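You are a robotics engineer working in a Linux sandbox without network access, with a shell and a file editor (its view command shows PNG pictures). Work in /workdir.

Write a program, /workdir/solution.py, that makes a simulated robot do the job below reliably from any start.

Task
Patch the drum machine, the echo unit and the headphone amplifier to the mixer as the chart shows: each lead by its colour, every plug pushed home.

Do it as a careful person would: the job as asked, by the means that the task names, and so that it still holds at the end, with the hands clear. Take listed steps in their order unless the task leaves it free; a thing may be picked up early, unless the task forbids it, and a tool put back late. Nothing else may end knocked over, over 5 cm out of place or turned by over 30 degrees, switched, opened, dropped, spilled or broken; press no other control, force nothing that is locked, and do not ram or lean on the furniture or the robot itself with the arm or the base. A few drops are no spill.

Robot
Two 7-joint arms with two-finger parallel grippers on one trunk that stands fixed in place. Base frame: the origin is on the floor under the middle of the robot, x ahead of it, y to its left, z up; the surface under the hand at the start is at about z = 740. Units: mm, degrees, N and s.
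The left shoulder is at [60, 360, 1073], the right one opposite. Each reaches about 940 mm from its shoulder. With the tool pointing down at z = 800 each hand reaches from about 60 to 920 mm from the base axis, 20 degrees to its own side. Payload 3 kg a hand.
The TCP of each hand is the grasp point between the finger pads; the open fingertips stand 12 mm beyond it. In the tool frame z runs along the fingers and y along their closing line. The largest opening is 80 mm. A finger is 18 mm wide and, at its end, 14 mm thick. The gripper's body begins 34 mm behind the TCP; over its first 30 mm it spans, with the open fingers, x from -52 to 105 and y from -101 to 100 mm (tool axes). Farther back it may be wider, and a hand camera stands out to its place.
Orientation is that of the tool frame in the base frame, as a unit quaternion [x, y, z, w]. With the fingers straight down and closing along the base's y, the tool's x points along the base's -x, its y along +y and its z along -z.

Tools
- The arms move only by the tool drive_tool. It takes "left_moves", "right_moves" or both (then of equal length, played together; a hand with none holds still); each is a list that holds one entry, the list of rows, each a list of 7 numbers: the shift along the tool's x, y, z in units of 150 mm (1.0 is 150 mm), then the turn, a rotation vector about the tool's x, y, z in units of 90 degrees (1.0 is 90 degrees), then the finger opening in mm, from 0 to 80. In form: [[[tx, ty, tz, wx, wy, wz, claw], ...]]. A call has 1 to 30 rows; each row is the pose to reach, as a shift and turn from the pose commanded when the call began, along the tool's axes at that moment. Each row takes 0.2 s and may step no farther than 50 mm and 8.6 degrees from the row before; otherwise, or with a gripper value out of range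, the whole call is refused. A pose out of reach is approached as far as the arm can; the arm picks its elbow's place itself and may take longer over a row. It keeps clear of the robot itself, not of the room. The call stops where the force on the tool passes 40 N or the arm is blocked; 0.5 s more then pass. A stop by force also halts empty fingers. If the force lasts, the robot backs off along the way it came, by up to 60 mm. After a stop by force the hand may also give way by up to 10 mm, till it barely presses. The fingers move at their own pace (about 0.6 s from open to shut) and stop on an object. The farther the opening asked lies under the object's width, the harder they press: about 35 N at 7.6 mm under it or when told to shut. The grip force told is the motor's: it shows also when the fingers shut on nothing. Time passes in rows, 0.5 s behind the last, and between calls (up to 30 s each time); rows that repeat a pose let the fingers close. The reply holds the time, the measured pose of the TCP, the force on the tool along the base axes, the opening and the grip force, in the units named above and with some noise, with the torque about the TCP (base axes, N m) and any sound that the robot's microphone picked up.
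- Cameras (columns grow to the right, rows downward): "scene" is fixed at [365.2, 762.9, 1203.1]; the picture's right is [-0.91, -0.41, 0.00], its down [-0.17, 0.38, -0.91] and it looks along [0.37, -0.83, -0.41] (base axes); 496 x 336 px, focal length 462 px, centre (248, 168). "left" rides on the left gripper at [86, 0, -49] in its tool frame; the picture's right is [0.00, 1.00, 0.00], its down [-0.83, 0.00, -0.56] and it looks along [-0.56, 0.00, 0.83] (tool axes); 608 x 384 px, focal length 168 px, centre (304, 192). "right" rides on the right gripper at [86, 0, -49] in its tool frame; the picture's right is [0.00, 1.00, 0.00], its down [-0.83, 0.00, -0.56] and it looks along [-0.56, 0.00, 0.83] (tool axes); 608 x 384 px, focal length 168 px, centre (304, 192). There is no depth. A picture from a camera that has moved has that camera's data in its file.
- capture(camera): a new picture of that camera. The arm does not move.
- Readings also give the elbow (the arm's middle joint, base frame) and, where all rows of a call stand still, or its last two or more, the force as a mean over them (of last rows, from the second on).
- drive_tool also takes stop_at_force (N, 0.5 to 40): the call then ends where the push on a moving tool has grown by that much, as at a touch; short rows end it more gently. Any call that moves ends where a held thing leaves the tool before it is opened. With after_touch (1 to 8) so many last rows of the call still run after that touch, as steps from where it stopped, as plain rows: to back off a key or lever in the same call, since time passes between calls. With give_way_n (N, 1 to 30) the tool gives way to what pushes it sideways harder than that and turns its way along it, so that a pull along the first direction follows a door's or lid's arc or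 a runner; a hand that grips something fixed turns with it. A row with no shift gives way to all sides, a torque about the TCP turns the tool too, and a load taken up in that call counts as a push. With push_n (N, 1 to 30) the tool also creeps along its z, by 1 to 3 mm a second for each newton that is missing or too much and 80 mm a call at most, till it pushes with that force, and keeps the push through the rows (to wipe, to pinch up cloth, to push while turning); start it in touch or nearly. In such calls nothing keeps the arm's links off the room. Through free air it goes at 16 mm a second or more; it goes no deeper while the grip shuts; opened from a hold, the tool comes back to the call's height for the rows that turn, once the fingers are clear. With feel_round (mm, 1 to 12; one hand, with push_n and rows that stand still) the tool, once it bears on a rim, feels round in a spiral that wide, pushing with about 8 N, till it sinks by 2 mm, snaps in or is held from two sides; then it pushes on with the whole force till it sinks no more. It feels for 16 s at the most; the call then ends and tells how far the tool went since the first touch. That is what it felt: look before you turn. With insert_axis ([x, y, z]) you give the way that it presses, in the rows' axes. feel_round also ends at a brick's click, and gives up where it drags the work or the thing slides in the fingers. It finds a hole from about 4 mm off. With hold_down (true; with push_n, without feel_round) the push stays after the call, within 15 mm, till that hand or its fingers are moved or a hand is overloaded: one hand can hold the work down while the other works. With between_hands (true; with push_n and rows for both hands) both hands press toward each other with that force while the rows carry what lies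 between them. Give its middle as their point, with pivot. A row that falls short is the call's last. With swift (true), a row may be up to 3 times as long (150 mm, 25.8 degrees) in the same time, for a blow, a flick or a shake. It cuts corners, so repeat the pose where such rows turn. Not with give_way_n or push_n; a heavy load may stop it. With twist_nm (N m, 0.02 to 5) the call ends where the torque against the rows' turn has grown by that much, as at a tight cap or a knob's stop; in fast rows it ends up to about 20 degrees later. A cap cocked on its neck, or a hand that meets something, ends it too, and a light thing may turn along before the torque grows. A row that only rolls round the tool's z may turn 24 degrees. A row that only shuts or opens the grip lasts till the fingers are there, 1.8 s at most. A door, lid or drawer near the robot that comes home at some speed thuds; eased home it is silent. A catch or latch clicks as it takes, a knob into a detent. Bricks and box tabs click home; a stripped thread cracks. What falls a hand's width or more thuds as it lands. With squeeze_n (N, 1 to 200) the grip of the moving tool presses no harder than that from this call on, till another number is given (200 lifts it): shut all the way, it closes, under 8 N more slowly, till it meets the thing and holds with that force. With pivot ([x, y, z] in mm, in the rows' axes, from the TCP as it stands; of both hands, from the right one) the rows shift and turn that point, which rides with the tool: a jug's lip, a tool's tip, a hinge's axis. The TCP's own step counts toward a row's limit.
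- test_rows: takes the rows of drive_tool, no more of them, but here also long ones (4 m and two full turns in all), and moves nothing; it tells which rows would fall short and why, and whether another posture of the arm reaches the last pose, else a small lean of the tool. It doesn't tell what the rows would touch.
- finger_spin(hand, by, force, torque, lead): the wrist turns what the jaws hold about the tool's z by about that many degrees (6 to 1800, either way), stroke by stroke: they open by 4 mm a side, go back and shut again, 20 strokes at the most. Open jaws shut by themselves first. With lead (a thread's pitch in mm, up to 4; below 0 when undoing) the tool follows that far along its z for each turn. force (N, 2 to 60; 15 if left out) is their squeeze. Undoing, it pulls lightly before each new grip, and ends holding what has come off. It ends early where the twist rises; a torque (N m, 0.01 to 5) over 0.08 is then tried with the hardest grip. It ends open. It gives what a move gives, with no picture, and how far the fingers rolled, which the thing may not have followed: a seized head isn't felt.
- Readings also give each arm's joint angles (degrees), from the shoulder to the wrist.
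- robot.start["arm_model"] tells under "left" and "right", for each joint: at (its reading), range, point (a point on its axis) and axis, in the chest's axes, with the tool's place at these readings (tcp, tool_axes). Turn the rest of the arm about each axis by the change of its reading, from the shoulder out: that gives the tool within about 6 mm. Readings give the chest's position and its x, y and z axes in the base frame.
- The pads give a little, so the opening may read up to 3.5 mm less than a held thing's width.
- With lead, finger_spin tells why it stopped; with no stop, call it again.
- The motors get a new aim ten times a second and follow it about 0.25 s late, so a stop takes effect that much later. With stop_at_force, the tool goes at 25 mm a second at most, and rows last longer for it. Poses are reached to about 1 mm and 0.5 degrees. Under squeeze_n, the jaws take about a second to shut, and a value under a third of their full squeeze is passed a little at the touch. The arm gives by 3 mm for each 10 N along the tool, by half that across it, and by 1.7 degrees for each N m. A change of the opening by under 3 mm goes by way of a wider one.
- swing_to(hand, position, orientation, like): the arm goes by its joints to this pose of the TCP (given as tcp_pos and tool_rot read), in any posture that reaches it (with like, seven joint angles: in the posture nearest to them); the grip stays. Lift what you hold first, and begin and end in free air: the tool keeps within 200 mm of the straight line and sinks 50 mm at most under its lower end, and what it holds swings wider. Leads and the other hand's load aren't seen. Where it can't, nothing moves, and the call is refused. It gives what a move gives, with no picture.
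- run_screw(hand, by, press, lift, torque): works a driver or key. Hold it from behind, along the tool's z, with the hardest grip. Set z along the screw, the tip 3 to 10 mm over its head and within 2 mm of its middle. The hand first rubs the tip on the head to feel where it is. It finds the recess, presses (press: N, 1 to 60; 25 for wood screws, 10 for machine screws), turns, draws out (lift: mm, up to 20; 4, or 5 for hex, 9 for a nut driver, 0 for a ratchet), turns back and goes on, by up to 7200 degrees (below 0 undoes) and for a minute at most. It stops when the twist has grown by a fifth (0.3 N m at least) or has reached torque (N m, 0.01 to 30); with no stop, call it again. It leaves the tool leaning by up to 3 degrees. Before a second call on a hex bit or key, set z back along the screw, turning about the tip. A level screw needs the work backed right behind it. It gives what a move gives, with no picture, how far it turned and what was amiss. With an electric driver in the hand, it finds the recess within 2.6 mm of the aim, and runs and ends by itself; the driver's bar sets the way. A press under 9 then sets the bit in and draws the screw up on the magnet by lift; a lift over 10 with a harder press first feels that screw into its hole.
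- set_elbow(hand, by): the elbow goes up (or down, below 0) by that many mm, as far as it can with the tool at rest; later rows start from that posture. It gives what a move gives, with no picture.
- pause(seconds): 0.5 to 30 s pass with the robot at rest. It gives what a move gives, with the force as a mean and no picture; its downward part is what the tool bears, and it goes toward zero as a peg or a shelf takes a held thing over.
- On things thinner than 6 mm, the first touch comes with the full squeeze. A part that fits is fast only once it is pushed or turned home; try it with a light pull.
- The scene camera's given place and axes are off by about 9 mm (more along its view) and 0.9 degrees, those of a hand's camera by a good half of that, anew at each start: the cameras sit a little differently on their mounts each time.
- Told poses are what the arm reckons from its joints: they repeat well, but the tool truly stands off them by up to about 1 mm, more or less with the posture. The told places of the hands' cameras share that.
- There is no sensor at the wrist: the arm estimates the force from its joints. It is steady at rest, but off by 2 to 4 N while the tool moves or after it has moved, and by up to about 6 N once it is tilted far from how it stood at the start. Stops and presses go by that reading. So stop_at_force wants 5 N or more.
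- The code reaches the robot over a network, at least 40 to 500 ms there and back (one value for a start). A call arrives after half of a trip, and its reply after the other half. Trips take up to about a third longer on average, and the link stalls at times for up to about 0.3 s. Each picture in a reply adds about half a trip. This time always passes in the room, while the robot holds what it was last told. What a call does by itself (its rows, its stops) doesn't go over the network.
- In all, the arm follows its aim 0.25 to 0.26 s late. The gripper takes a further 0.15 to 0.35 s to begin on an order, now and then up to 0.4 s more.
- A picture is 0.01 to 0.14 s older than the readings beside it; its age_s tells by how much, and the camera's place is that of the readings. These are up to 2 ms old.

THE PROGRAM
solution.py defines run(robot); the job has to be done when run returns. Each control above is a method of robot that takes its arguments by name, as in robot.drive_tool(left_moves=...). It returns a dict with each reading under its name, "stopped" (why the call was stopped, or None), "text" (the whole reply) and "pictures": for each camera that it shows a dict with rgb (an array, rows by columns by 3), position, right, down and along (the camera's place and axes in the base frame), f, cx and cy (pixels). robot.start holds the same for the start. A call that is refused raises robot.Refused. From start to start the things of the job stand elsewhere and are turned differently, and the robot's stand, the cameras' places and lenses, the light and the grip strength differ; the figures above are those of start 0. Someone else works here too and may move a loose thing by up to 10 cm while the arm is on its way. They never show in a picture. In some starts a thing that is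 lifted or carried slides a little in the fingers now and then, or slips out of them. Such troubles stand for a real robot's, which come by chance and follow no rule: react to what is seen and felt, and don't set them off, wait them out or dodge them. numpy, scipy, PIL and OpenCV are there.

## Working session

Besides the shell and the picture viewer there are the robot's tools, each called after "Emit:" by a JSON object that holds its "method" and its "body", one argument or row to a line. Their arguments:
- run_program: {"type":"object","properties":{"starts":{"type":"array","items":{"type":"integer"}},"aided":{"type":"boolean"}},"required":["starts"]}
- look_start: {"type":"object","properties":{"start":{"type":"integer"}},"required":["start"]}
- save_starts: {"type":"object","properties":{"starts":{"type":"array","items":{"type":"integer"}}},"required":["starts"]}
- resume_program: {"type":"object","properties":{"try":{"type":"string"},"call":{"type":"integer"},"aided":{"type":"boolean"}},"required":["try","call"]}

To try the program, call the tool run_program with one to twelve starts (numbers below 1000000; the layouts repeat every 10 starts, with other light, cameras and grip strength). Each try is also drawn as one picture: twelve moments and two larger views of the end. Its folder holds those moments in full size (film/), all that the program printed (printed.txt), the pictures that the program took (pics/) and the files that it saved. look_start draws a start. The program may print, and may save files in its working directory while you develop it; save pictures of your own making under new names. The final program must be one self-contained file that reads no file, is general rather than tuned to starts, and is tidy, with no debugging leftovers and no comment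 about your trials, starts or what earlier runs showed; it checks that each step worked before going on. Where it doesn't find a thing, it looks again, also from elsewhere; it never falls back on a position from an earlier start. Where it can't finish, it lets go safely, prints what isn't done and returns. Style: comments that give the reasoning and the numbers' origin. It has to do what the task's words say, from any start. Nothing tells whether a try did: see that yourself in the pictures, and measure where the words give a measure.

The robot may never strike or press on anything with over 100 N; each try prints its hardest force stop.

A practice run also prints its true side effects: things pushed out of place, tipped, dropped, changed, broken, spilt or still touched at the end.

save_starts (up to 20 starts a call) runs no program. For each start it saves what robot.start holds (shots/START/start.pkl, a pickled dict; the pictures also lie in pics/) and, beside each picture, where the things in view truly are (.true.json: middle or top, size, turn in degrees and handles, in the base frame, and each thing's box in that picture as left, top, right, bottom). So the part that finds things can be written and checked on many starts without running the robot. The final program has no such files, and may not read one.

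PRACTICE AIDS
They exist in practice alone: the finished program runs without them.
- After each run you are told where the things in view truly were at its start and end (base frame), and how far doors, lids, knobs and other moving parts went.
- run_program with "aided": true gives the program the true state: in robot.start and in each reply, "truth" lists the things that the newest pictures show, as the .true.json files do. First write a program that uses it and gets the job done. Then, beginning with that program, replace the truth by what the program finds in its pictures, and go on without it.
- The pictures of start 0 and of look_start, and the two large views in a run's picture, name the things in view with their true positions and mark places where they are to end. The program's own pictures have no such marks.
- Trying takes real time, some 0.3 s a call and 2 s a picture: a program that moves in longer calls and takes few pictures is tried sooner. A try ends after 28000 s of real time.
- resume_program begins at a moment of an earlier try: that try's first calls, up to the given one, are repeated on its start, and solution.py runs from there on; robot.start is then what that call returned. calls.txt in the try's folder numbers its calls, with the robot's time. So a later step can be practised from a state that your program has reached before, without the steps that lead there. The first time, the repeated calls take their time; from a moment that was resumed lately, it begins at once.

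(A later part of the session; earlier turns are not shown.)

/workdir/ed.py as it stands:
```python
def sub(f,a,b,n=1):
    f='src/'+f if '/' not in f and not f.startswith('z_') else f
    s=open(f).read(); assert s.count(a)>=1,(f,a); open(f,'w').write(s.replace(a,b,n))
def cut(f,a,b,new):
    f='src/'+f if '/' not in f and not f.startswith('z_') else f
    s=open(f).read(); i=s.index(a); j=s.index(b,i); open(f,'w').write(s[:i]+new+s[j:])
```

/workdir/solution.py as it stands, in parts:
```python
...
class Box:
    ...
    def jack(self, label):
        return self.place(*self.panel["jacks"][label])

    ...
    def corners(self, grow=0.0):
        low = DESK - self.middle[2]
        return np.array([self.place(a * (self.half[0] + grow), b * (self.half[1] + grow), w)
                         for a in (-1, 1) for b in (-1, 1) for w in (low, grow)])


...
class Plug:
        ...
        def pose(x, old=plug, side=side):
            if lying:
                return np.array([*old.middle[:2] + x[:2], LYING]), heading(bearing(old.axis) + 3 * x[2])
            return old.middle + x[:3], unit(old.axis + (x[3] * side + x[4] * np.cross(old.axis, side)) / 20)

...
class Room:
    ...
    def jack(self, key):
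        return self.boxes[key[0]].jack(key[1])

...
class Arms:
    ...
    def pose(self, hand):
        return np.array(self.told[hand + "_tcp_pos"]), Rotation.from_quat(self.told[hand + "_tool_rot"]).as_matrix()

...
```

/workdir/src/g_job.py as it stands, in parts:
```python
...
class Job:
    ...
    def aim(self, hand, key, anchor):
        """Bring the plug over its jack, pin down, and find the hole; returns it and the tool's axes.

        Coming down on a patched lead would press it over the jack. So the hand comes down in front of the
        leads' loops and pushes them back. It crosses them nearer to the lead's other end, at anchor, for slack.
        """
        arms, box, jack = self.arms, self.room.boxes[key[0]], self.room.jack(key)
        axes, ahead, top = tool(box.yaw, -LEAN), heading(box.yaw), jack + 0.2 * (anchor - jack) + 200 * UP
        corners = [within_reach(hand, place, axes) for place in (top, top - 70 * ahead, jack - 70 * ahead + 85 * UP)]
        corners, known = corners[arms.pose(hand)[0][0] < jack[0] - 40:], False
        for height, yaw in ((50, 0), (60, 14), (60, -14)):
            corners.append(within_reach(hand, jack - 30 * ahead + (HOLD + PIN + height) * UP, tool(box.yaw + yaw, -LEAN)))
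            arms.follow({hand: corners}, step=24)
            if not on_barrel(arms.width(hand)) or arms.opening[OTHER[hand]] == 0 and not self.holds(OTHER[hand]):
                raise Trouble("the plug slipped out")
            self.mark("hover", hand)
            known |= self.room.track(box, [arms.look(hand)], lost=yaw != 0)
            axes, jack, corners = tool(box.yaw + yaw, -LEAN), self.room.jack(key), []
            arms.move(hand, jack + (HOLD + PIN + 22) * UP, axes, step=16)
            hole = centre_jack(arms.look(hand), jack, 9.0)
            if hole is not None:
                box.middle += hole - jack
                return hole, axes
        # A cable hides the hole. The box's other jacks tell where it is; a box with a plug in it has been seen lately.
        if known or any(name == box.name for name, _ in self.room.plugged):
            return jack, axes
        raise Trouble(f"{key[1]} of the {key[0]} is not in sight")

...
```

```bash
cd /workdir && cat src/e_arms.py src/z_dev.py 2>/dev/null || cat z_dev.py; cat build.sh mkres.py
```

```text
# ---------------------------------------------------------------- the arms

def shoulder(hand):
    return np.array([60.0, 360.0 * SIDE[hand], 1073.0])


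def forearm(hand, tcp, axes):
    """The wrist's middle, and the direction from there to the elbow when that is on top.

    From the arm model: the last axis starts 207 mm behind the TCP and 88 mm beside the wrist,
    and the two links are 327 and 393 mm long.
    """
    along = axes[:, 2]
    home = shoulder(hand) - (tcp - 207 * along)
    wrist = tcp - 207 * along + 88 * unit(home - along * (home @ along))
    reach, home = np.linalg.norm(shoulder(hand) - wrist), unit(shoulder(hand) - wrist)
    bend = np.arccos(np.clip((reach ** 2 + 393 ** 2 - 327 ** 2) / (2 * 393 * reach), -1, 1))
    return wrist, home * np.cos(bend) + unit(UP - home * home[2]) * np.sin(bend)


def posture(hand, tcp, axes):
    """The wrist's distance from the shoulder (719 at most) and the last joint's angle (-209 to 119)."""
    wrist, to_elbow = forearm(hand, tcp, axes)
    joint = SIDE[hand] * np.degrees(np.arctan2(to_elbow @ axes[:, 1], to_elbow @ axes[:, 0]))
    return np.linalg.norm(shoulder(hand) - wrist), (joint + 225) % 360 - 225


def in_reach(hand, tcp, axes):
    reach, joint = posture(hand, tcp, axes)
    return reach < 713 and -194 < joint < 104


def within_reach(hand, tcp, axes):
    """A pose on the way, drawn toward the shoulder and turned off the last joint's stops as far as need be."""
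    tcp = np.array(tcp, float)
    for _ in range(200):
        reach, joint = posture(hand, tcp, axes)
        if reach < 712:
            break
        tcp += 4 * unit((shoulder(hand) - tcp) * [1, 1, 0])
    return tcp, axes @ turn(UP, SIDE[hand] * (joint - np.clip(joint, -200, 110)))


def lean_and_yaw(hand, axes, joint):
    """Tool axes as a lean (rotation vector) from straight down, after a yaw that counts turns as the last joint does."""
    lean = unit(np.cross(-UP, axes[:, 2])) * np.arccos(np.clip(-axes[2, 2], -1, 1))
    yaw = bearing(-Rotation.from_rotvec(-lean).apply(axes[:, 0]))
    return np.append(np.degrees(lean), yaw + 360 * np.round((SIDE[hand] * joint - yaw) / 360))


def between(start, end, step):
    """Poses on a straight line from start to end, each given as (place, lean and yaw); a row may turn 8.6 degrees."""
    def turns(count):
        now = np.linspace(start[1], end[1], count + 1)
        return Rotation.from_rotvec(now[:, :3], degrees=True) * Rotation.from_matrix([tool(yaw) for yaw in now[:, 3]])

    fine = turns(20)
    angle = 20 * np.degrees((fine[:-1].inv() * fine[1:]).magnitude().max())
    count = int(np.ceil(max(np.linalg.norm(end[0] - start[0]) / step, angle / 8, 1e-6)))
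    return list(zip(np.linspace(start[0], end[0], count + 1), turns(count).as_matrix()))[1:]


def finger_points(opening):
    return np.concatenate([grid([-9, 0, 9], s * (opening / 2 + np.array(ys)), [z]).reshape(-1, 3)
                           for s in (-1, 1) for ys, z in (([0, 7, 14], 12), ([0, 16], -4), ([8, 24], -20), ([30], -31))])


CAMERA = np.array([86.0, 0.0, -49.0])
# The hand's outline in its own axes: palm, the block opposite the camera, the camera, the wrist.
BODY_POINTS = np.concatenate([
    grid([-20, 20], np.linspace(-101, 101, 15), [-35, -60, -90]).reshape(-1, 3),
    grid([-52, -36], [-22, 0, 22], [-43, -80]).reshape(-1, 3),
    [(x, y, z) for y in (-14, 14) for x, z in ((96, -51), (110, -71), (75, -62), (50, -80))],
    [55 * heading(a) - z * UP for a in range(0, 360, 30) for z in (115, 160, 210)]])


def arm_gap(room, hand, tcp, axes, opening):
    """How far hand and forearm stay from the room. The fingers' place is known 2 mm better than the rest."""
    body, fingers = (tcp + points @ axes.T for points in (BODY_POINTS, finger_points(opening)))
    wrist, to_elbow = forearm(hand, tcp, axes)
    # The forearm is a row of balls 120 mm thick. Its end is wider, and dips when the wrist bends sideways.
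    balls = wrist + np.multiply.outer([0, 50, 100, 160], to_elbow)
    radius = 60 + 35 * abs(unit(np.cross(to_elbow, axes[:, 2]))[2])
    return min(room.clearance(body).min(), body[:, 2].min() - DESK, room.clearance(fingers).min() + 2,
               room.clearance(balls).min() - radius)


class Arms:
    """The robot's two arms and hand cameras."""

    def __init__(self, robot):
        self.robot, self.told = robot, dict(robot.start)
        self.opening = dict.fromkeys(HANDS, 80.0)
        self.mounts = dict.fromkeys(HANDS, np.zeros(6))
        self.whites = dict.fromkeys(HANDS, np.ones(3, np.float32))

    def call(self, control, **arguments):
        try:
            reply = getattr(self.robot, control)(**arguments)
        except self.robot.Refused as refusal:
            raise Trouble(f"{control} was refused: {refusal}") from None
        self.told.update(reply)
        return reply

    def pose(self, hand):
        return np.array(self.told[hand + "_tcp_pos"]), Rotation.from_quat(self.told[hand + "_tool_rot"]).as_matrix()

    def joints(self, hand):
        return self.told[hand + "_joint angles"]

    def width(self, hand):
        return self.told[hand + "_grip_width"]

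    def look(self, hand):
        picture = self.call("capture", camera=hand)["pictures"][hand]
        view = View(picture, hand, *self.pose(hand), self.width(hand), self.mounts[hand])
        view.white = self.whites[hand]
        return view

    def rows(self, hand, poses):
        tcp, axes = self.pose(hand)
        return [[[*map(float, (p - tcp) @ axes / 150),
                  *map(float, Rotation.from_matrix(axes.T @ r).as_rotvec(degrees=True) / 90), self.opening[hand]]
                 for p, r in poses]]

    def drive(self, paths, **options):
        """One call that takes each hand through its poses."""
        count = max(map(len, paths.values()))
        moves = {hand + "_moves": self.rows(hand, poses + poses[-1:] * (count - len(poses)))
                 for hand, poses in paths.items()}
        return self.call("drive_tool", **moves, **options)

    def path(self, hand, corners, step):
        tcp, axes = self.pose(hand)
        stops = [(tcp, lean_and_yaw(hand, axes, self.joints(hand)[6]))]
        stops += [(p, lean_and_yaw(hand, r, posture(hand, p, r)[1])) for p, r in corners]
        return [pose for a, b in zip(stops, stops[1:]) for pose in between(a, b, step)]

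    def misses(self, hand, tcp, axes):
        """Whether the tool is more than 10 mm or 8 degrees from that pose."""
        here, now = self.pose(hand)
        return np.linalg.norm(here - tcp) > 10 or np.trace(now.T @ axes) < 2.98

    def follow(self, corners, step=36.0):
        """Take each hand through its list of corner poses; raises Trouble if it is stopped or falls short."""
        paths = {hand: self.path(hand, poses, step) for hand, poses in corners.items()}
        count = max(map(len, paths.values()))
        paths = {hand: [poses[(k + 1) * len(poses) // (count + 1)] for k in range(count)] for hand, poses in paths.items()}
        # Up to 22 rows keep a call's whole turn under 180 degrees.
        for first in range(0, count, 22):
            part = {hand: poses[first:first + 22] for hand, poses in paths.items()}
            stopped = self.drive(part)["stopped"]
            for hand, poses in part.items():
                # Rows count from the commanded pose, which a push leaves some way from the measured one.
                if not stopped and self.misses(hand, *poses[-1]):
                    stopped = self.drive({hand: self.path(hand, poses[-1:], step)[:22]})["stopped"]
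                if stopped or self.misses(hand, *poses[-1]):
                    raise Trouble(stopped or f"the {hand} hand fell short of {poses[-1][0].round()}")

    def skirt(self, hand, corners):
        """As follow, for a long way that would leave the arm's reach in between."""
        way = self.path(hand, corners, 28)
        self.follow({hand: [within_reach(hand, *pose) for pose in way[2:-1:3]] + way[-1:]}, step=30)

    def move(self, hand, tcp, axes=None, step=36.0):
        self.follow({hand: [(np.asarray(tcp, float), self.pose(hand)[1] if axes is None else axes)]}, step)

    def settle(self, hand, tcp, axes, within=0.5):
        """Friction in the joints leaves the tool up to a millimetre or two off; nudge it to the place."""
        for _ in range(4):
            if np.linalg.norm(self.pose(hand)[0] - tcp) > within:
                self.move(hand, tcp, axes)

    def swing(self, hand, tcp, axes, like):
        self.call("swing_to", hand=hand, position=list(map(float, tcp)), like=like,
                  orientation=list(map(float, Rotation.from_matrix(axes).as_quat())))

    def feel(self, hand, shift, force, step=2.0):
        """Shift slowly, up to a touch of that force. The stop comes 0.25 s late: at 10 mm/s, some 8 N later."""
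        tcp, axes = self.pose(hand)
        count = int(np.clip(np.ceil(np.linalg.norm(shift) / step), 1, 30))
        return self.drive({hand: [(tcp + shift * (k + 1) / count, axes) for k in range(count)]}, stop_at_force=force)

    def grip(self, hand, opening):
        """Set the fingers, and tell how wide they stay."""
        self.opening[hand] = float(opening)
        for _ in range(3):
            if not self.drive({hand: [self.pose(hand)] * 3})["stopped"]:
                break
        return self.width(hand)


# ======== development hooks
import pickle, time, traceback
np.set_printoptions(precision=1, suppress=True, linewidth=200)
N = [0]
_print = print
def print(*a):
    with open("log.txt", "a") as f: _print(*a, file=f)
_look = Arms.look
def dump(name, obj):
    pickle.dump(obj, open(name, "wb"))
def vstate(v):
    return dict(rgb=v.rgb.astype(np.uint8), f=v.f, centre=v.centre, told_eye=v.told_eye, told_axes=v.told_axes, hand=v.hand, tcp=v.tcp,
                tool=v.tool, opening=v.opening, white=v.white, eye=v.eye, axes=v.axes)
def look(self, hand, tag=""):
    v = _look(self, hand); N[0] += 1
    import sys
    tag = tag or sys._getframe(1).f_code.co_name.strip("<>")
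    v.truth = self.told.get("truth"); v.name = f"v{N[0]:03d}_{hand[0]}_{tag}"
    dump(v.name + ".pkl", dict(vstate(v), truth=v.truth, told={k: x for k, x in self.told.items() if k not in ("pictures", "arm_model", "truth", "text")}))
    return v
Arms.look = look
def scene(self, tag):
    p = self.arms.call("capture", camera="scene")["pictures"]["scene"]
    cv2.imwrite(f"s{N[0]:03d}_{tag}.png", np.asarray(p["rgb"])[..., ::-1])
def mark(self, tag, *hands, **more):
    T = f"t={self.arms.told['t']:.0f} c={CALLS[0]}"
    if tag == "plans":
        print("  plugs", *[f"{p.middle} b{bearing(p.axis):.0f} z{p.axis[2]:.2f} s{p.score:.2f};" for p in more["plugs"]], "plans", *[f"{c:.1f} {g.tcp} {lean_and_yaw('left', g.axes, 0).round()};" for c, g in more["plans"]], T)
        return
    if tag == "ready":
        dump(f"state{CALLS[0]:04d}.pkl", state(self))
        return print("== ready", more["colour"], *[f"{p.middle} b{bearing(p.axis):.0f} s{p.score:.2f};" for p in more["plugs"]], T, f"v={N[0]}")
    if tag == "note":
        return print("  note", *hands)
    if tag == "push":
        r = more["reply"]; h = hands[0]
        print("  push", self.arms.pose(h)[0] - more["hole"] - HOLD * UP, r[h + "_ft_force"], "stop" if r["stopped"] else "", "SNAP" if "snap" in str(r.get("heard")) else "", T)
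        return
    if tag == "rubbed": print("  rubbed", T)
    if tag in MARKS:
        for h in hands:
            v = self.arms.look(h, tag)
            near = [t for t in (v.truth or []) if "jack plug" in t["name"] and np.linalg.norm(np.array(t["centre"]) - v.tcp) < 35]
            print(f"  [{v.name} {T} w={self.arms.width(h):.1f} F={self.arms.told[h + '_ft_force']} M={self.arms.told[h + '_wrist_torque']} q3={self.arms.joints(h)[2]}]", *[((np.array(t["centre"]) - v.tcp) @ v.tool, t["yaw"], t["tilt"]) for t in near])
    if tag in SCENES:
        scene(self, tag)
CALLS = [0]
_call = Arms.call
def call(self, control, **a):
    reply = _call(self, control, **a)
    CALLS[0] += 1
    if reply.get("heard") and "snap" not in reply["heard"]: print("  !", reply["heard"], reply["t"], CALLS[0])
    if control == "swing_to": print("  swing", a["hand"], np.array(self.joints(a["hand"])), reply["stopped"])
    return reply
Arms.call = call
_plug_one = Job.plug_one
def plug_one(self, colour, wide, fussy):
    print(f"== {colour} {self.open_ends(colour)[0][1]} wide={wide} t={self.arms.told['t']:.0f} c={CALLS[0]} v={N[0]}")
    dump(f"state{CALLS[0]:04d}.pkl", state(self))
    return _plug_one(self, colour, wide, fussy)
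Job.plug_one = plug_one
def state(job):
    r = job.room
    return dict(boxes={n: (b.middle.tolist(), float(b.yaw)) for n, b in r.boxes.items()}, chart=(r.chart.foot.tolist(), float(r.chart.yaw)), edge=float(r.edge), plugged=dict(r.plugged),
                mounts={h: m.tolist() for h, m in job.arms.mounts.items()}, whites={h: m.tolist() for h, m in job.arms.whites.items()}, opening={h: float(o) for h, o in job.arms.opening.items()})
def restore(job, d):
    job.room = Room({n: Box(n, *p) for n, p in d["boxes"].items()}, Chart(*d["chart"]), d["edge"]); job.room.plugged = d["plugged"]
    job.arms.mounts = {h: np.array(m) for h, m in d["mounts"].items()}; job.arms.whites = {h: np.array(m, np.float32) for h, m in d["whites"].items()}; job.arms.opening = d["opening"]
for _n in ("free_lead", "rake", "aim", "lay_down"):
    def _w(self, *a, _f=getattr(Job, _n), _n=_n):
        print("  " + _n, *[x.name if isinstance(x, Box) else [p[0] for p in x[::3]] if isinstance(x, list) else x[:, 2] if getattr(x, "shape", 0) == (3, 3) else x for x in a])
        return _f(self, *a)
    setattr(Job, _n, _w)
Job.mark = mark
def saveroom(job):
    r = job.room
    dump("room.pkl", dict(boxes={n: (b.middle, b.yaw) for n, b in r.boxes.items()}, chart=(r.chart.foot, r.chart.yaw), edge=r.edge, mounts=job.arms.mounts, whites=job.arms.whites))
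_track = Room.track
def track(self, box, views, lost=False):
    old = np.append(box.middle, box.yaw); seen = _track(self, box, views, lost); d = np.append(box.middle, box.yaw) - old
    if np.abs(d).max() > 2.5: print("  track", box.name, d)
    return seen
Room.track = track
MARKS = "trouble lifted caught".split(); SCENES = "trouble".split()
_survey = Job.survey
def survey(self, shift):
    _survey(self, shift); saveroom(self)
Job.survey = survey
_run = run
def run(robot):
    try:
        _run(robot)
    finally:
        _print(open("log.txt").read().splitlines()[-1][:100])
#!/bin/bash
cd /workdir
if [ "$1" = dev ]; then cat src/*.py z_dev.py exp.py > solution.py; else cat src/*.py | grep -v 'self\.mark(' > solution.py; fi
python -m py_compile solution.py && wc -l solution.py
# mkres.py run call 'code' -> exp.py that restores that state and runs code
import sys,pickle,glob
d=pickle.load(open(glob.glob(f'runs/{sys.argv[1]}*')[0]+f'/state{int(sys.argv[2]):04d}.pkl','rb'))
open('exp.py','w').write(f'''def run(robot):
    job = Job(robot); restore(job, {d!r}); saveroom(job); CALLS[0] = {int(sys.argv[2])}
'''+''.join('    '+l+'\n' for l in sys.argv[3].split('\n')))
```

```bash
cd /workdir && python - <<'E'
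from ed import sub
sub('src/g_job.py','''        corners, known = corners[arms.pose(hand)[0][0] < jack[0] - 40:], False
''','''        if arms.pose(hand)[0][0] < jack[0] - 40:
            del corners[0]
        known = False
''')
E
ls runs/031_start31/state* ; python mkres.py 031_start31 47 'job.plug_one("yellow",False,True)
job.plug_one("yellow",False,True) if job.open_ends("yellow") else None' && ./build.sh dev && cat runs/031_start31/log.txt | cut -c1-200; python -m pyflakes solution.py 2>&1 | head
```

```text
runs/031_start31/state0035.pkl
runs/031_start31/state0046.pkl
runs/031_start31/state0047.pkl
1875 solution.py
== ready yellow [759.  335.1 746. ] b102 s0.95; [822.    8.3 746. ] b-79 s0.92; t=40 c=35 v=21
== ready red [673.8 254.5 746. ] b104 s0.92; [740.5 -70.6 746. ] b-79 s0.89; t=40 c=35 v=21
== ready green [861.2 -14.2 746. ] b-91 s0.97; [877.  316.5 746. ] b87 s0.95; t=40 c=35 v=21
== ready orange [721.3 344.6 746. ] b101 s0.94; [780.4  18.4 746. ] b-80 s0.94; t=40 c=35 v=21
== ready blue [ 764.3 -532.1  746. ] b-88 s0.96; [ 749.2 -198.5  746. ] b92 s0.95; t=62 c=46 v=26
== ready pink [ 842.5 -549.5  746. ] b-90 s0.96; [ 841.5 -214.9  746. ] b90 s0.95; t=62 c=46 v=26
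== ready purple [ 809.9 -177.   746. ] b88 s0.97; [ 801.2 -510.1  746. ] b-92 s0.96; t=62 c=46 v=26
== ready black [ 851.7 -119.7  746. ] b94 s0.85; [ 881.6 -452.9  746. ] b-82 s0.81; t=62 c=46 v=26
== yellow HAT wide=False t=73 c=47 v=26
  plugs [759.  335.5 746. ] b102 z0.00 s0.95; [822.1   8.4 746. ] b-79 z0.00 s0.91; plans 0.7 [759.  335.5 753.5] [  0.  -0.   0. 102.]; 4.7 [821.2  10.3 755.9] [-18.  -9.   0. -63.]; t=81 c=55
  note spares (1.5,) [759.3 335.5 746. ] 0.95511679498017 (np.float64(0.018595041322314047), array([759.3, 335.5, 753.5]), 22.0)
  note run up 0.0 [-37.6   9.    0. ]
  note width 10.8
  plugs [ 729.6   61.2 1082. ] b-132 z-1.00 s0.88; plans t=153 c=93
  [v035_r_caught t=159 c=96 w=2.1 F=[-0.2, -0.1, -4.3] M=[0.52, 0.03, 0.11] q3=17.2]
  aim left ('drum machine', 'HAT') [695.1  64.6 785.2]
python3.13: No module named pyflakes
```

Emit:
{"method": "resume_program", "body": {
  "try": "031_start31",
  "call": 47
}}

```text
start 31: the program ran to its end; ended at 241 s after 95 calls; force stops 0; side effects: none; picture: runs/032_start31/film.png
truly, at the start (base frame, mm): red patch lead middle [708.0, 92.0, 743.0]; red jack plug middle [673.0, 257.0, 747.0], turned 104.0 degrees; red jack plug middle [742.0, -74.0, 746.0], turned 22.0 degrees; orange patch lead middle [751.0, 181.0, 743.0]; orange jack plug middle [721.0, 348.0, 746.0], turned -171.0 degrees; orange jack plug middle [781.0, 15.0, 746.0], turned 30.0 degrees; yellow patch lead middle [791.0, 172.0, 743.0]; yellow jack plug middle [759.0, 338.0, 746.0], turned -170.0 degrees; yellow jack plug middle [823.0, 6.0, 746.0], turned 12.0 degrees; green patch lead middle [870.0, 151.0, 743.0]; green jack plug middle [878.0, 320.0, 746.0], turned -179.0 degrees; green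 jack plug middle [862.0, -17.0, 746.0], turned 177.0 degrees; blue patch lead middle [757.0, -365.0, 743.0]; blue jack plug middle [749.0, -196.0, 746.0], turned 2.0 degrees; blue jack plug middle [765.0, -534.0, 746.0], turned -19.0 degrees; purple patch lead middle [806.0, -343.0, 743.0]
truly, at the end (base frame, mm): red patch lead middle [708.0, 92.0, 743.0]; red jack plug middle [673.0, 257.0, 747.0], turned 104.0 degrees; red jack plug middle [742.0, -74.0, 746.0], turned 10.0 degrees; orange patch lead middle [751.0, 181.0, 743.0]; orange jack plug middle [721.0, 348.0, 746.0], turned -171.0 degrees; orange jack plug middle [781.0, 15.0, 746.0], turned 30.0 degrees; yellow patch lead middle [696.0, 18.0, 883.0]; yellow jack plug middle [695.0, 64.0, 797.0], turned -90.0 degrees; yellow jack plug middle [685.0, -50.0, 801.0], turned 136.0 degrees; green patch lead middle [870.0, 151.0, 743.0]; green jack plug middle [878.0, 320.0, 746.0], turned -179.0 degrees; green jack plug middle [862.0, -17.0, 746.0], turned 177.0 degrees; blue patch lead middle [757.0, -365.0, 743.0]; blue jack plug middle [749.0, -196.0, 746.0], turned 2.0 degrees; blue jack plug middle [765.0, -534.0, 746.0], turned -19.0 degrees; purple patch lead middle [806.0, -343.0, 743.0]
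```

```bash
cd /workdir && cat runs/032_start31/log.txt | cut -c1-200; : > exp.py; ./build.sh dev
```

```text
== yellow HAT wide=False t=73 c=47 v=0
  plugs [758.9 335.8 746. ] b101 z0.00 s0.96; [822.    8.6 746. ] b-79 z0.00 s0.91; plans 0.7 [758.9 335.8 753.5] [  0.  -0.   0. 101.]; 4.7 [821.1  10.4 755.9] [-18.  -9.   0. -63.]; t=81 c=55
  note spares (1.5,) [759.3 335.7 746. ] 0.9558069333338515 (np.float64(0.49236404485523977), array([759.3, 335.7, 753.5]), 26.8)
  note run up 49.99999999999998 [-37.5   8.9   0. ]
  note width 11.0
  plugs [ 728.3   50.3 1081.1] b-98 z-1.00 s0.86; plans t=160 c=91
  [v009_r_caught t=168 c=98 w=2.1 F=[0.1, 1.8, -4.5] M=[0.56, 0.03, 0.16] q3=16.7]
  aim left ('drum machine', 'HAT') [695.1  64.6 785.2]
  push [-0.9 -0.4 12.8] [-0.3, 0.5, -0.7] stop  t=187 c=112
  push [-2.  -0.2  1. ] [-2.0, 0.4, 0.4] stop SNAP t=192 c=113
  push [-1.6 -1.1  1.1] [-1.7, 0.6, 1.3] stop  t=194 c=114
  note shift 1
  swing right [-13.6  19.5  -0.7  98.3   0.1  62.2 -14.3] None
  aim left ('mixer', 'CH 3') [695.6  65.1 785.2]
  push [-0.8 -0.2  5.2] [1.0, -0.6, -1.8] stop  t=228 c=137
  push [-0.2  0.2  0.6] [0.5, -1.0, -1.2] stop SNAP t=235 c=138
  push [-0.2  0.2  0.6] [0.4, -0.1, 0.2] stop  t=237 c=139
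1871 solution.py
```

Emit:
{"method": "run_program", "body": {
  "starts": [31,32,45,40,44,36]
}}

```text
start 31: the program ran to its end; ended at 1457 s after 862 calls; force stops 0; side effects: none; picture: runs/033_start31/film.png
truly, at the start (base frame, mm): red patch lead middle [708.0, 92.0, 743.0]; red jack plug middle [673.0, 257.0, 747.0], turned 104.0 degrees; red jack plug middle [742.0, -74.0, 746.0], turned 22.0 degrees; orange patch lead middle [751.0, 181.0, 743.0]; orange jack plug middle [721.0, 348.0, 746.0], turned -171.0 degrees; orange jack plug middle [781.0, 15.0, 746.0], turned 30.0 degrees; yellow patch lead middle [791.0, 172.0, 743.0]; yellow jack plug middle [759.0, 338.0, 746.0], turned -170.0 degrees; yellow jack plug middle [823.0, 6.0, 746.0], turned 12.0 degrees; green patch lead middle [870.0, 151.0, 743.0]; green jack plug middle [878.0, 320.0, 746.0], turned -179.0 degrees; green jack plug middle [862.0, -17.0, 746.0], turned 177.0 degrees; blue patch lead middle [757.0, -365.0, 743.0]; blue jack plug middle [749.0, -196.0, 746.0], turned 2.0 degrees; blue jack plug middle [765.0, -534.0, 746.0], turned -19.0 degrees; purple patch lead middle [806.0, -343.0, 743.0]
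truly, at the end (base frame, mm): red patch lead middle [710.0, 29.0, 845.0]; red jack plug middle [693.0, 108.0, 796.0], turned -89.0 degrees; red jack plug middle [685.0, -5.0, 801.0], turned 153.0 degrees; orange patch lead middle [683.0, 67.0, 859.0]; orange jack plug middle [650.0, 106.0, 796.0], turned 92.0 degrees; orange jack plug middle [642.0, -5.0, 801.0], turned 2.0 degrees; yellow patch lead middle [726.0, 20.0, 867.0]; yellow jack plug middle [694.0, 66.0, 796.0], turned -90.0 degrees; yellow jack plug middle [685.0, -50.0, 801.0], turned 139.0 degrees; green patch lead middle [645.0, -9.0, 819.0]; green jack plug middle [651.0, 64.0, 796.0], turned -88.0 degrees; green jack plug middle [642.0, -50.0, 801.0], turned 141.0 degrees; blue patch lead middle [729.0, -225.0, 854.0]; blue jack plug middle [685.0, -145.0, 801.0], turned 44.0 degrees; blue jack plug middle [692.0, -287.0, 796.0], turned -87.0 degrees; purple patch lead middle [679.0, -234.0, 851.0]
All eight leads are patched.

start 32: the program ran to its end; ended at 1906 s after 928 calls; force stops 0; side effects: none; picture: runs/033_start32/film.png
truly, at the start (base frame, mm): red patch lead middle [742.0, 176.0, 743.0]; red jack plug middle [732.0, 345.0, 746.0], turned 164.0 degrees; red jack plug middle [753.0, 7.0, 746.0], turned 5.0 degrees; orange patch lead middle [783.0, 195.0, 743.0]; orange jack plug middle [771.0, 364.0, 746.0], turned -177.0 degrees; orange jack plug middle [795.0, 27.0, 746.0], turned 5.0 degrees; yellow patch lead middle [825.0, 225.0, 743.0]; yellow jack plug middle [824.0, 394.0, 746.0], turned 180.0 degrees; yellow jack plug middle [827.0, 56.0, 746.0], turned 1.0 degrees; green patch lead middle [868.0, 207.0, 743.0]; green jack plug middle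 [878.0, 376.0, 746.0], turned 180.0 degrees; green jack plug middle [857.0, 39.0, 746.0], turned 176.0 degrees; blue patch lead middle [745.0, -238.0, 743.0]; blue jack plug middle [743.0, -69.0, 746.0], turned 0.0 degrees; blue jack plug middle [746.0, -407.0, 746.0], turned -21.0 degrees; purple patch lead middle [776.0, -307.0, 743.0]
truly, at the end (base frame, mm): red patch lead middle [713.0, 113.0, 874.0]; red jack plug middle [694.0, 165.0, 796.0], turned -95.0 degrees; red jack plug middle [694.0, 36.0, 801.0], turned 142.0 degrees; orange patch lead middle [674.0, 114.0, 876.0]; orange jack plug middle [651.0, 170.0, 796.0], turned -97.0 degrees; orange jack plug middle [651.0, 38.0, 801.0], turned 117.0 degrees; yellow patch lead middle [722.0, 66.0, 869.0]; yellow jack plug middle [690.0, 123.0, 796.0], turned -98.0 degrees; yellow jack plug middle [691.0, -9.0, 801.0], turned 131.0 degrees; green patch lead middle [643.0, 49.0, 818.0]; green jack plug middle [647.0, 128.0, 796.0], turned -99.0 degrees; green jack plug middle [648.0, -7.0, 801.0], turned 133.0 degrees; blue patch lead middle [726.0, -184.0, 866.0]; blue jack plug middle [687.0, -104.0, 801.0], turned 37.0 degrees; blue jack plug middle [698.0, -248.0, 796.0], turned -93.0 degrees; purple patch lead middle [679.0, -188.0, 865.0]
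All eight leads are patched.

start 45: the program ran to its end; ended at 2432 s after 1341 calls; force stops 1, the hardest at 40 N; side effects: none; picture: runs/033_start45/film.png
truly, at the start (base frame, mm): red patch lead middle [747.0, 114.0, 743.0]; red jack plug middle [740.0, 283.0, 746.0], turned -179.0 degrees; red jack plug middle [755.0, -55.0, 746.0], turned -179.0 degrees; orange patch lead middle [782.0, 63.0, 743.0]; orange jack plug middle [779.0, 232.0, 746.0], turned -180.0 degrees; orange jack plug middle [786.0, -106.0, 746.0], turned 2.0 degrees; yellow patch lead middle [828.0, 120.0, 743.0]; yellow jack plug middle [822.0, 289.0, 746.0], turned -178.0 degrees; yellow jack plug middle [835.0, -49.0, 746.0], turned 3.0 degrees; green patch lead middle [877.0, 42.0, 743.0]; green jack plug middle [913.0, 207.0, 746.0], turned 171.0 degrees; green jack plug middle [841.0, -123.0, 746.0], turned 167.0 degrees; blue patch lead middle [743.0, -373.0, 743.0]; blue jack plug middle [758.0, -205.0, 746.0], turned -6.0 degrees; blue jack plug middle [726.0, -542.0, 746.0], turned -27.0 degrees; purple patch lead middle [823.0, -275.0, 745.0]
truly, at the end (base frame, mm): red patch lead middle [716.0, 26.0, 879.0]; red jack plug middle [688.0, 75.0, 796.0], turned -93.0 degrees; red jack plug middle [706.0, -53.0, 801.0], turned 131.0 degrees; orange patch lead middle [670.0, 26.0, 880.0]; orange jack plug middle [645.0, 77.0, 796.0], turned -93.0 degrees; orange jack plug middle [663.0, -51.0, 801.0], turned 133.0 degrees; yellow patch lead middle [727.0, -14.0, 863.0]; yellow jack plug middle [687.0, 33.0, 796.0], turned -93.0 degrees; yellow jack plug middle [704.0, -98.0, 801.0], turned 132.0 degrees; green patch lead middle [650.0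, -42.0, 819.0]; green jack plug middle [644.0, 35.0, 796.0], turned -92.0 degrees; green jack plug middle [661.0, -96.0, 801.0], turned 134.0 degrees; blue patch lead middle [732.0, -283.0, 846.0]; blue jack plug middle [700.0, -193.0, 801.0], turned 42.0 degrees; blue jack plug middle [697.0, -340.0, 796.0], turned -89.0 degrees; purple patch lead middle [678.0, -276.0, 857.0]
Not done: the black lead is not in RIGHT of the mixer.

start 40: the program ran to its end; ended at 1778 s after 871 calls; force stops 0; side effects: none; picture: runs/033_start40/film.png
truly, at the start (base frame, mm): red patch lead middle [716.0, 115.0, 743.0]; red jack plug middle [669.0, 277.0, 747.0], turned 109.0 degrees; red jack plug middle [763.0, -48.0, 746.0], turned -1.0 degrees; orange patch lead middle [800.0, 170.0, 743.0]; orange jack plug middle [803.0, 338.0, 746.0], turned 178.0 degrees; orange jack plug middle [797.0, 1.0, 746.0], turned 0.0 degrees; yellow patch lead middle [871.0, 89.0, 745.0]; yellow jack plug middle [928.0, 249.0, 746.0], turned 165.0 degrees; yellow jack plug middle [811.0, -69.0, 746.0], turned -19.0 degrees; green patch lead middle [870.0, 126.0, 743.0]; green jack plug middle [871.0, 293.0, 746.0], turned -21.0 degrees; green jack plug middle [860.0, -39.0, 746.0], turned -47.0 degrees; blue patch lead middle [767.0, -347.0, 744.0]; blue jack plug middle [749.0, -179.0, 746.0], turned -178.0 degrees; blue jack plug middle [783.0, -515.0, 746.0], turned -6.0 degrees; purple patch lead middle [766.0, -368.0, 743.0]
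truly, at the end (base frame, mm): red patch lead middle [716.0, 68.0, 880.0]; red jack plug middle [703.0, 117.0, 796.0], turned -94.0 degrees; red jack plug middle [693.0, -10.0, 801.0], turned 139.0 degrees; orange patch lead middle [670.0, 64.0, 882.0]; orange jack plug middle [660.0, 119.0, 796.0], turned -94.0 degrees; orange jack plug middle [650.0, -8.0, 801.0], turned 141.0 degrees; yellow patch lead middle [722.0, 15.0, 877.0]; yellow jack plug middle [701.0, 75.0, 796.0], turned -95.0 degrees; yellow jack plug middle [690.0, -55.0, 801.0], turned 132.0 degrees; green patch lead middle [679.0, -5.0, 854.0]; green jack plug middle [658.0, 77.0, 796.0], turned -90.0 degrees; green jack plug middle [647.0, -53.0, 801.0], turned 130.0 degrees; blue patch lead middle [733.0, -227.0, 861.0]; blue jack plug middle [685.0, -150.0, 801.0], turned 32.0 degrees; blue jack plug middle [707.0, -293.0, 796.0], turned -92.0 degrees; purple patch lead middle [685.0, -229.0, 861.0]
All eight leads are patched.

start 44: the program ran to its end; ended at 1632 s after 853 calls; force stops 0; side effects: none; picture: runs/033_start44/film.png
truly, at the start (base frame, mm): red patch lead middle [758.0, 233.0, 743.0]; red jack plug middle [756.0, 402.0, 746.0], turned 179.0 degrees; red jack plug middle [761.0, 64.0, 746.0], turned 179.0 degrees; orange patch lead middle [796.0, 238.0, 743.0]; orange jack plug middle [797.0, 407.0, 746.0], turned 179.0 degrees; orange jack plug middle [796.0, 69.0, 746.0], turned 1.0 degrees; yellow patch lead middle [837.0, 221.0, 743.0]; yellow jack plug middle [842.0, 390.0, 746.0], turned 178.0 degrees; yellow jack plug middle [831.0, 52.0, 746.0], turned -1.0 degrees; green patch lead middle [901.0, 193.0, 743.0]; green jack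 plug middle [931.0, 360.0, 746.0], turned 173.0 degrees; green jack plug middle [872.0, 27.0, 746.0], turned 170.0 degrees; blue patch lead middle [758.0, -248.0, 744.0]; blue jack plug middle [764.0, -80.0, 746.0], turned 167.0 degrees; blue jack plug middle [762.0, -417.0, 746.0], turned -72.0 degrees; purple patch lead middle [790.0, -187.0, 743.0]
truly, at the end (base frame, mm): red patch lead middle [707.0, 154.0, 886.0]; red jack plug middle [710.0, 217.0, 796.0], turned -97.0 degrees; red jack plug middle [696.0, 89.0, 801.0], turned 136.0 degrees; orange patch lead middle [662.0, 157.0, 885.0]; orange jack plug middle [667.0, 219.0, 796.0], turned -93.0 degrees; orange jack plug middle [653.0, 93.0, 801.0], turned 134.0 degrees; yellow patch lead middle [711.0, 110.0, 884.0]; yellow jack plug middle [708.0, 175.0, 796.0], turned -97.0 degrees; yellow jack plug middle [692.0, 44.0, 801.0], turned 132.0 degrees; green patch lead middle [669.0, 112.0, 885.0]; green jack plug middle [665.0, 177.0, 796.0], turned -94.0 degrees; green jack plug middle [649.0, 48.0, 801.0], turned 135.0 degrees; blue patch lead middle [717.0, -130.0, 864.0]; blue jack plug middle [684.0, -50.0, 801.0], turned 29.0 degrees; blue jack plug middle [679.0, -186.0, 796.0], turned -90.0 degrees; purple patch lead middle [670.0, -132.0, 862.0]
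All eight leads are patched.

start 36: the program ran to its end; ended at 1493 s after 852 calls; force stops 0; side effects: none; picture: runs/033_start36/film.png
truly, at the start (base frame, mm): red patch lead middle [765.0, 168.0, 743.0]; red jack plug middle [765.0, 337.0, 746.0], turned 178.0 degrees; red jack plug middle [766.0, -1.0, 746.0], turned 178.0 degrees; orange patch lead middle [783.0, 88.0, 743.0]; orange jack plug middle [792.0, 257.0, 746.0], turned 176.0 degrees; orange jack plug middle [773.0, -80.0, 746.0], turned -2.0 degrees; yellow patch lead middle [812.0, 189.0, 743.0]; yellow jack plug middle [807.0, 358.0, 746.0], turned -179.0 degrees; yellow jack plug middle [816.0, 20.0, 746.0], turned 3.0 degrees; green patch lead middle [874.0, 150.0, 743.0]; green jack plug middle [874.0, 319.0, 746.0], turned -177.0 degrees; green jack plug middle [873.0, -19.0, 746.0], turned 179.0 degrees; blue patch lead middle [770.0, -332.0, 744.0]; blue jack plug middle [769.0, -163.0, 746.0], turned 26.0 degrees; blue jack plug middle [777.0, -501.0, 746.0], turned -86.0 degrees; purple patch lead middle [799.0, -326.0, 743.0]
truly, at the end (base frame, mm): red patch lead middle [707.0, 60.0, 884.0]; red jack plug middle [699.0, 113.0, 796.0], turned -98.0 degrees; red jack plug middle [697.0, -7.0, 801.0], turned 142.0 degrees; orange patch lead middle [663.0, 60.0, 883.0]; orange jack plug middle [656.0, 119.0, 796.0], turned -98.0 degrees; orange jack plug middle [654.0, -8.0, 801.0], turned 137.0 degrees; yellow patch lead middle [711.0, 21.0, 882.0]; yellow jack plug middle [693.0, 71.0, 796.0], turned -99.0 degrees; yellow jack plug middle [698.0, -52.0, 801.0], turned 136.0 degrees; green patch lead middle [650.0, 15.0, 844.0]; green jack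 plug middle [651.0, 77.0, 796.0], turned -98.0 degrees; green jack plug middle [655.0, -53.0, 801.0], turned 137.0 degrees; blue patch lead middle [719.0, -202.0, 825.0]; blue jack plug middle [679.0, -285.0, 796.0], turned 94.0 degrees; blue jack plug middle [700.0, -147.0, 801.0], turned -151.0 degrees; purple patch lead middle [678.0, -235.0, 865.0]
All eight leads are patched.
```

```bash
cd /workdir; cp -r src src_v5; python tr.py 033 14 2>&1 | cut -c1-220 | head -150
```

```text
033_start31 clean: 7 DONE
    red c139 v40  free_lead 
    red c166 v46 |  track drum machine [-2.9 1. 0. 1. ] pS|pS
    gre c258 v60 
033_start32 clean: 6 DONE
    red c141 v40 |  track drum machine [-2.6 3.4 0. 2.3] pS|pSp
    ora c327 v68 |pS|ppp|pp|pSp
    blu c468 v94  <the fingers met something beside the blue plug>
    blu c490 v102 
033_start36 clean: 6 DONE
    gre c236 v54 
    blu c441 v88  plough50 |pSp|pSp
    pin c529 v102  <the second hand missed the pin>|pSp|ppS
033_start40 clean: 7 DONE
    yel c47 v26 
    red c160 v46  free_lead 
    blu c478 v94  plough10 |pppS|pS
033_start44 clean: 8 DONE
    gre c241 v54 
033_start45 clean: 7 NOT DONE
    gre c259 v61 
    bla c766 v137  <stopped in row 3 (right hand): the arm was blocked (forearm on somethi>
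    bla c790 v145  <the fingers did not shut on the black barrel alone>
    bla c832 v161  <the fingers met something beside the black plug>
    bla c873 v177  <stopped in row 2 (right hand): the held thing left the tool; the comma>
    bla c916 v193  <the fingers met something beside the black plug>
    bla c956 v209   track headphone amp [11.3 -4. 0. 0. ]  free_lead  <stopped in row 8 (right hand): the force on the tool passed its limit >
    bla c991 v223  <the fingers met something beside the black plug>
    bla c1031 v239  <the fingers met something beside the black plug>
    bla c1072 v255  <the fingers met something beside the black plug>
    bla c1132 v279  <the fingers met something beside the black plug>
    bla c1157 v287  <the fingers met something beside the black plug>
    bla c1198 v303  <the fingers met something beside the black plug>
    bla c1239 v319  <the fingers met something beside the black plug>
```

```bash
cd /workdir && grep -v "^  push\|note shift\|swing" runs/033_start45/log.txt | cut -c1-330 | sed -n '1,40p'; echo ......; awk '/== black/{f=1} f' runs/033_start45/log.txt | cut -c1-330 | head -70
```

```text
== ready yellow [822.1 286.8 746. ] b93 s0.94; [835.1 -46.7 746. ] b-87 s0.92; t=45 c=35 v=21
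== ready red [740.1 279.7 746. ] b93 s0.95; [754.  -52.3 746. ] b-87 s0.90; t=45 c=35 v=21
== ready green [ 842.3 -120.3  746. ] b-101 s0.97; [912.9 204.5 746. ] b78 s0.94; t=45 c=35 v=21
== ready orange [ 785.5 -102.9  746. ] b-89 s0.94; [779.  229.1 746. ] b91 s0.91; t=45 c=35 v=21
== ready blue [ 726.4 -539.1  746. ] b-96 s0.95; [ 757.4 -207.1  746. ] b84 s0.93; t=69 c=46 v=26
== ready pink [ 810.8 -557.3  746. ] b-92 s0.96; [ 809.9 -223.2  746. ] b85 s0.95; t=69 c=46 v=26
== ready purple [ 889.6 -123.6  746. ] b67 s0.98; [ 792.2 -432.7  746. ] b-88 s0.95; t=69 c=46 v=26
  note bring right [ 792.2 -432.7  746. ] (np.float64(4.6), array([-96.3,   0. ,   4. ])) [ 780.9 -480.8  775.4]
  note spares (1.5,) [ 792.3 -432.6  746. ] 0.9582702455945804 (np.float64(4.593422599193211), array([ 792.9, -432.7,  755.4]), 26.8)
  note run up 0.0 [ -65.9 -106.5    0. ] [  18.5 -124.8    0. ]
  note width 10.9
  note place [ 780.9 -480.7  775.4] [  0.1   1.6  -0.  -91.9]
== ready purple [ 872.4 -165.3  746. ] b69 s0.98; [ 780. -484.  746.] b-101 s0.96; t=120 c=68 v=33
== ready black [ 876.  -229.2  746. ] b98 s0.91; [ 916.8 -559.8  746. ] b-84 s0.84; t=120 c=68 v=33
== yellow HAT wide=False t=128 c=69 v=33
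  plugs [822.3 287.  746. ] b93 z0.00 s0.95; [835.3 -46.9 746. ] b-87 z0.00 s0.94; plans 0.8 [822.3 287.  753.5] [ 0. -0.  0. 93.]; t=137 c=77
  note spares (1.5,) [821.2 286.2 746. ] 0.9148003075015387 (np.float64(0.018595041322314047), array([821.2, 286.2, 753.5]), 22.0)
  note run up 0.0 [-42.6 -56.8   0. ]
  note width 10.9
  plugs [ 728.8   63.2 1081.3] b-122 z-1.00 s0.87; plans t=212 c=114
  [v042_r_caught t=221 c=120 w=2.3 F=[0.0, -0.5, 0.1] M=[-0.07, -0.04, -0.15] q3=17.9]
  aim left ('drum machine', 'HAT') [686.7  33.2 785. ]
  aim left ('mixer', 'CH 3') [686.3  33.6 785. ]
== red KICK wide=False t=305 c=164 v=47
  plugs [740.  279.6 746. ] b93 z0.00 s0.95; [753.8 -52.3 746. ] b-88 z0.00 s0.90; plans 0.7 [740.  279.6 753.5] [ 0. -0.  0. 93.]; t=316 c=172
  note spares (1.5,) [739.3 279.1 746. ] 0.941754004523166 (np.float64(0.018595041322314047), array([739.3, 279.1, 753.5]), 22.0)
  note run up 0.0 [ 38.5 -49.9   0. ]
  note width 10.9
  plugs [ 723.4   64.2 1081.2] b-115 z-1.00 s0.91; plans t=395 c=211
  [v056_r_caught t=403 c=214 w=2.1 F=[-1.1, 0.1, -0.4] M=[0.03, -0.02, -0.31] q3=24.4]
  aim left ('drum machine', 'KICK') [687.6  75.6 785. ]
  aim left ('mixer', 'CH 1') [687.2  75.5 785. ]
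== green TOM wide=False t=488 c=259 v=61
  plugs [908.9 205.2 750.4] b55 z-0.40 s0.90; [ 842.9 -122.2  746. ] b-100 z0.00 s0.77; plans t=499 c=267
  note bring left [908.9 205.2 750.4] (np.float64(1.9), array([210.9,  40. ,   0. ])) [883.2 228.2 776.5]
  note spares (1.5,) [912.7 204.3 746. ] 0.9403840834638001 (np.float64(4.790566893424036), array([911. , 203.6, 756.5]), 55.6)
  note run up 0.0
  note width 26.5
  note place [851.  275.6 776.5] [   9.6  -12.8    0.  -143. ]
== green TOM wide=False t=535 c=281 v=67
......
== black RIGHT wide=False t=1437 c=766 v=137
  plugs [ 876.  -228.8  746. ] b93 z0.00 s0.85; [ 916.9 -559.7  746. ] b-83 z0.00 s0.83; plans 8.5 [ 874.5 -231.8  758.2] [  28.  -11.    0. -104.]; t=1448 c=774
  note bring right [ 916.9 -559.7  746. ] (np.float64(4.8), array([153.,  40.,   0.])) [ 843.2 -558.8  776.5]
  note spares (1.5,) [ 917.6 -559.9  746. ] 0.9003814146422076 (np.float64(4.973490378085107), array([ 915.9, -559. ,  756.5]), 55.6)
  note run up 0.0
black lead: stopped in row 3 (right hand): the arm was blocked (forearm on something outside); the commanded pose is now the measured one
  [v144_l_trouble t=1468 c=781 w=30.2 F=[0.0, 2.4, -0.2] M=[-0.29, 0.11, -0.17] q3=-0.5]
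  [v145_r_trouble t=1468 c=781 w=55.9 F=[0.5, -1.5, 1.5] M=[0.16, -0.14, 0.05] q3=-8.7]
  swing right [-13.9  19.8  -0.4  97.9   0.2  62.4 -14.2] None
== black RIGHT wide=True t=1483 c=790 v=145
  plugs [ 917.  -559.6  746. ] b-84 z0.00 s0.82; plans t=1515 c=814
  note bring right [ 917.  -559.6  746. ] (np.float64(5.0), array([152.1,  40. ,   0. ])) [ 843.3 -558.7  776.5]
  note spares (1.5,) [ 917.8 -559.9  746. ] 0.8744653842005603 (np.float64(5.857233560090703), array([ 916. , -559.3,  756.5]), 60.4)
  note run up 0.0
  note width 0.0
black lead: the fingers did not shut on the black barrel alone
  [v160_l_trouble t=1550 c=824 w=30.2 F=[-2.0, 2.5, 0.1] M=[-0.29, 0.04, 0.0] q3=-0.7]
  [v161_r_trouble t=1550 c=824 w=60.1 F=[1.1, 0.0, 1.8] M=[0.05, 0.14, -0.28] q3=13.9]
== black RIGHT wide=True t=1563 c=832 v=161
  plugs [ 875.7 -226.1  746. ] b101 z0.00 s0.88; [ 907.2 -554.1  746. ] b-77 z0.00 s0.85; plans 10.0 [ 874.1 -229.1  758.3] [  28.  -11.    0. -104.]; t=1596 c=856
  note bring right [ 907.2 -554.1  746. ] (np.float64(2.8), array([142.6,  35. ,   0. ])) [ 869.8 -553.   776.5]
  note spares (1.5,) [ 908.2 -554.5  746. ] 0.8994448996677812 (np.float64(2.7777777777777777), array([ 906.9, -553.4,  756.5]), 46.0)
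  note run up 0.0
black lead: the fingers met something beside the black plug
  [v176_l_trouble t=1625 c=864 w=30.2 F=[0.8, 2.8, 0.2] M=[-0.28, 0.16, 0.03] q3=-0.8]
  [v177_r_trouble t=1625 c=864 w=46.0 F=[0.6, -0.5, 2.5] M=[-0.05, 0.04, -0.18] q3=4.8]
== black RIGHT wide=True t=1639 c=873 v=177
  plugs [ 875.8 -226.5  746. ] b101 z0.00 s0.88; [ 907.2 -554.   746. ] b-77 z0.00 s0.85; plans 10.1 [ 874.2 -229.5  758.3] [  28.  -11.    0. -104.]; t=1672 c=897
  note bring right [ 907.2 -554.   746. ] (np.float64(2.8), array([142.9,  35. ,   0. ])) [ 869.8 -552.9  776.5]
  note spares (1.5,) [ 908.2 -554.3  746. ] 0.892851390247585 (np.float64(2.7777777777777777), array([ 906.9, -553.2,  756.5]), 46.0)
  note run up 0.0
  note width 10.7
black lead: stopped in row 2 (right hand): the held thing left the tool; the commanded pose is now the measured one
  [v192_l_trouble t=1704 c=907 w=30.2 F=[0.9, 1.6, 0.1] M=[-0.19, 0.3, -0.13] q3=-1.0]
  [v193_r_trouble t=1704 c=907 w=0.0 F=[1.8, 0.6, 3.9] M=[0.01, 0.32, -0.11] q3=3.3]
== black RIGHT wide=True t=1719 c=916 v=193
  plugs [ 876.8 -238.5  746. ] b81 z0.00 s0.87; [ 910.4 -556.7  746. ] b-57 z0.00 s0.85; plans 5.4 [ 875.2 -240.   757.8] [ 16. -12.   0.  64.]; 11.0 [ 906.5 -555.2  758.2] [-18. -36.   0. 148.]; t=1751 c=940
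  note spares (1.5,) [ 910.9 -556.6  746. ] 0.9123799573223056 (np.float64(8.858815680929801), array([ 907. , -555. ,  758.2]), 36.4)
  note run up 0.0
black lead: the fingers met something beside the black plug
  [v208_l_trouble t=1777 c=948 w=30.2 F=[-0.2, 2.0, -0.3] M=[-0.3, 0.13, -0.18] q3=-1.2]
  [v209_r_trouble t=1777 c=948 w=36.7 F=[0.1, 0.2, 0.9] M=[-0.05, 0.11, -0.13] q3=2.3]
== black RIGHT wide=True t=1789 c=956 v=209
  track headphone amp [11.3 -4.   0.   0. ]
  free_lead headphone amp -1 46.0
  swing right [ -43.2   19.    24.9  109.6   18.2   61.6 -116.1] None
black lead: stopped in row 8 (right hand): the force on the tool passed its limit at 40 N (the readings are from after the stop); the commanded pose is now the measured one
  [v222_l_trouble t=1838 c=983 w=30.2 F=[0.1, 1.9, -0.2] M=[-0.27, 0.32, -0.21] q3=-1.4]
  [v223_r_trouble t=1838 c=983 w=0.0 F=[2.1, -1.2, 5.3] M=[0.03, 0.38, -0.01] q3=21.5]
== black RIGHT wide=True t=1850 c=991 v=223
  plugs [ 877.1 -238.3  746. ] b80 z0.00 s0.89; [ 910.3 -556.6  746. ] b-57 z0.00 s0.85; plans 5.0 [ 875.5 -239.8  757.8] [ 16. -12.   0.  63.]; t=1882 c=1015
  note bring right [ 910.3 -556.6  746. ] (np.float64(1.6), array([146.6,  35. ,   0. ])) [ 883.2 -578.5  776.5]
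  note spares (1.5,) [ 910.9 -556.5  746. ] 0.91078067327344 (np.float64(1.6400000000000001), array([ 907.7, -554.4,  756.5]), 36.4)
  note run up 0.0
black lead: the fingers met something beside the black plug
  [v238_l_trouble t=1907 c=1023 w=30.2 F=[0.0, 1.6, -0.7] M=[-0.01, 0.11, 0.19] q3=-1.5]
  [v239_r_trouble t=1907 c=1023 w=36.9 F=[0.3, 1.0, 2.5] M=[-0.08, 0.12, -0.31] q3=10.1]
== black RIGHT wide=True t=1920 c=1031 v=239
  plugs [ 876.9 -238.5  746. ] b80 z0.00 s0.87; [ 910.2 -556.8  746. ] b-57 z0.00 s0.86; plans 5.2 [ 875.2 -240.   757.8] [ 16. -12.   0.  63.]; t=1952 c=1055
  note bring right [ 910.2 -556.8  746. ] (np.float64(1.6), array([147.4,  35. ,   0. ])) [ 883.1 -578.8  776.5]
  note spares (1.5,) [ 911.  -556.4  746. ] 0.9055983268857057 (np.float64(1.6400000000000001), array([ 907.8, -554.3,  756.5]), 36.4)
  note run up 0.0
black lead: the fingers met something beside the black plug
  [v254_l_trouble t=1977 c=1063 w=30.2 F=[-0.8, 1.1, 1.1] M=[-0.11, 0.08, -0.22] q3=-1.8]
  [v255_r_trouble t=1977 c=1063 w=36.9 F=[2.0, -0.7, 1.3] M=[-0.09, 0.35, -0.37] q3=7.7]
== black RIGHT wide=True t=1990 c=1072 v=255
  plugs [ 877.2 -238.1  746. ] b80 z0.00 s0.88; [ 910.4 -556.6  746. ] b-56 z0.00 s0.85; plans 5.1 [ 875.6 -239.6  757.8] [ 16. -13.   0.  63.]; t=2022 c=1096
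  note bring right [ 910.4 -556.6  746. ] (np.float64(1.6), array([147.7,  35. ,   0. ])) [ 883.2 -578.6  776.5]
  note spares (1.5,) [ 911.2 -556.6  746. ] 0.9106477242960431 (np.float64(1.6400000000000001), array([ 908. , -554.5,  756.5]), 36.4)
  note run up 0.0
```

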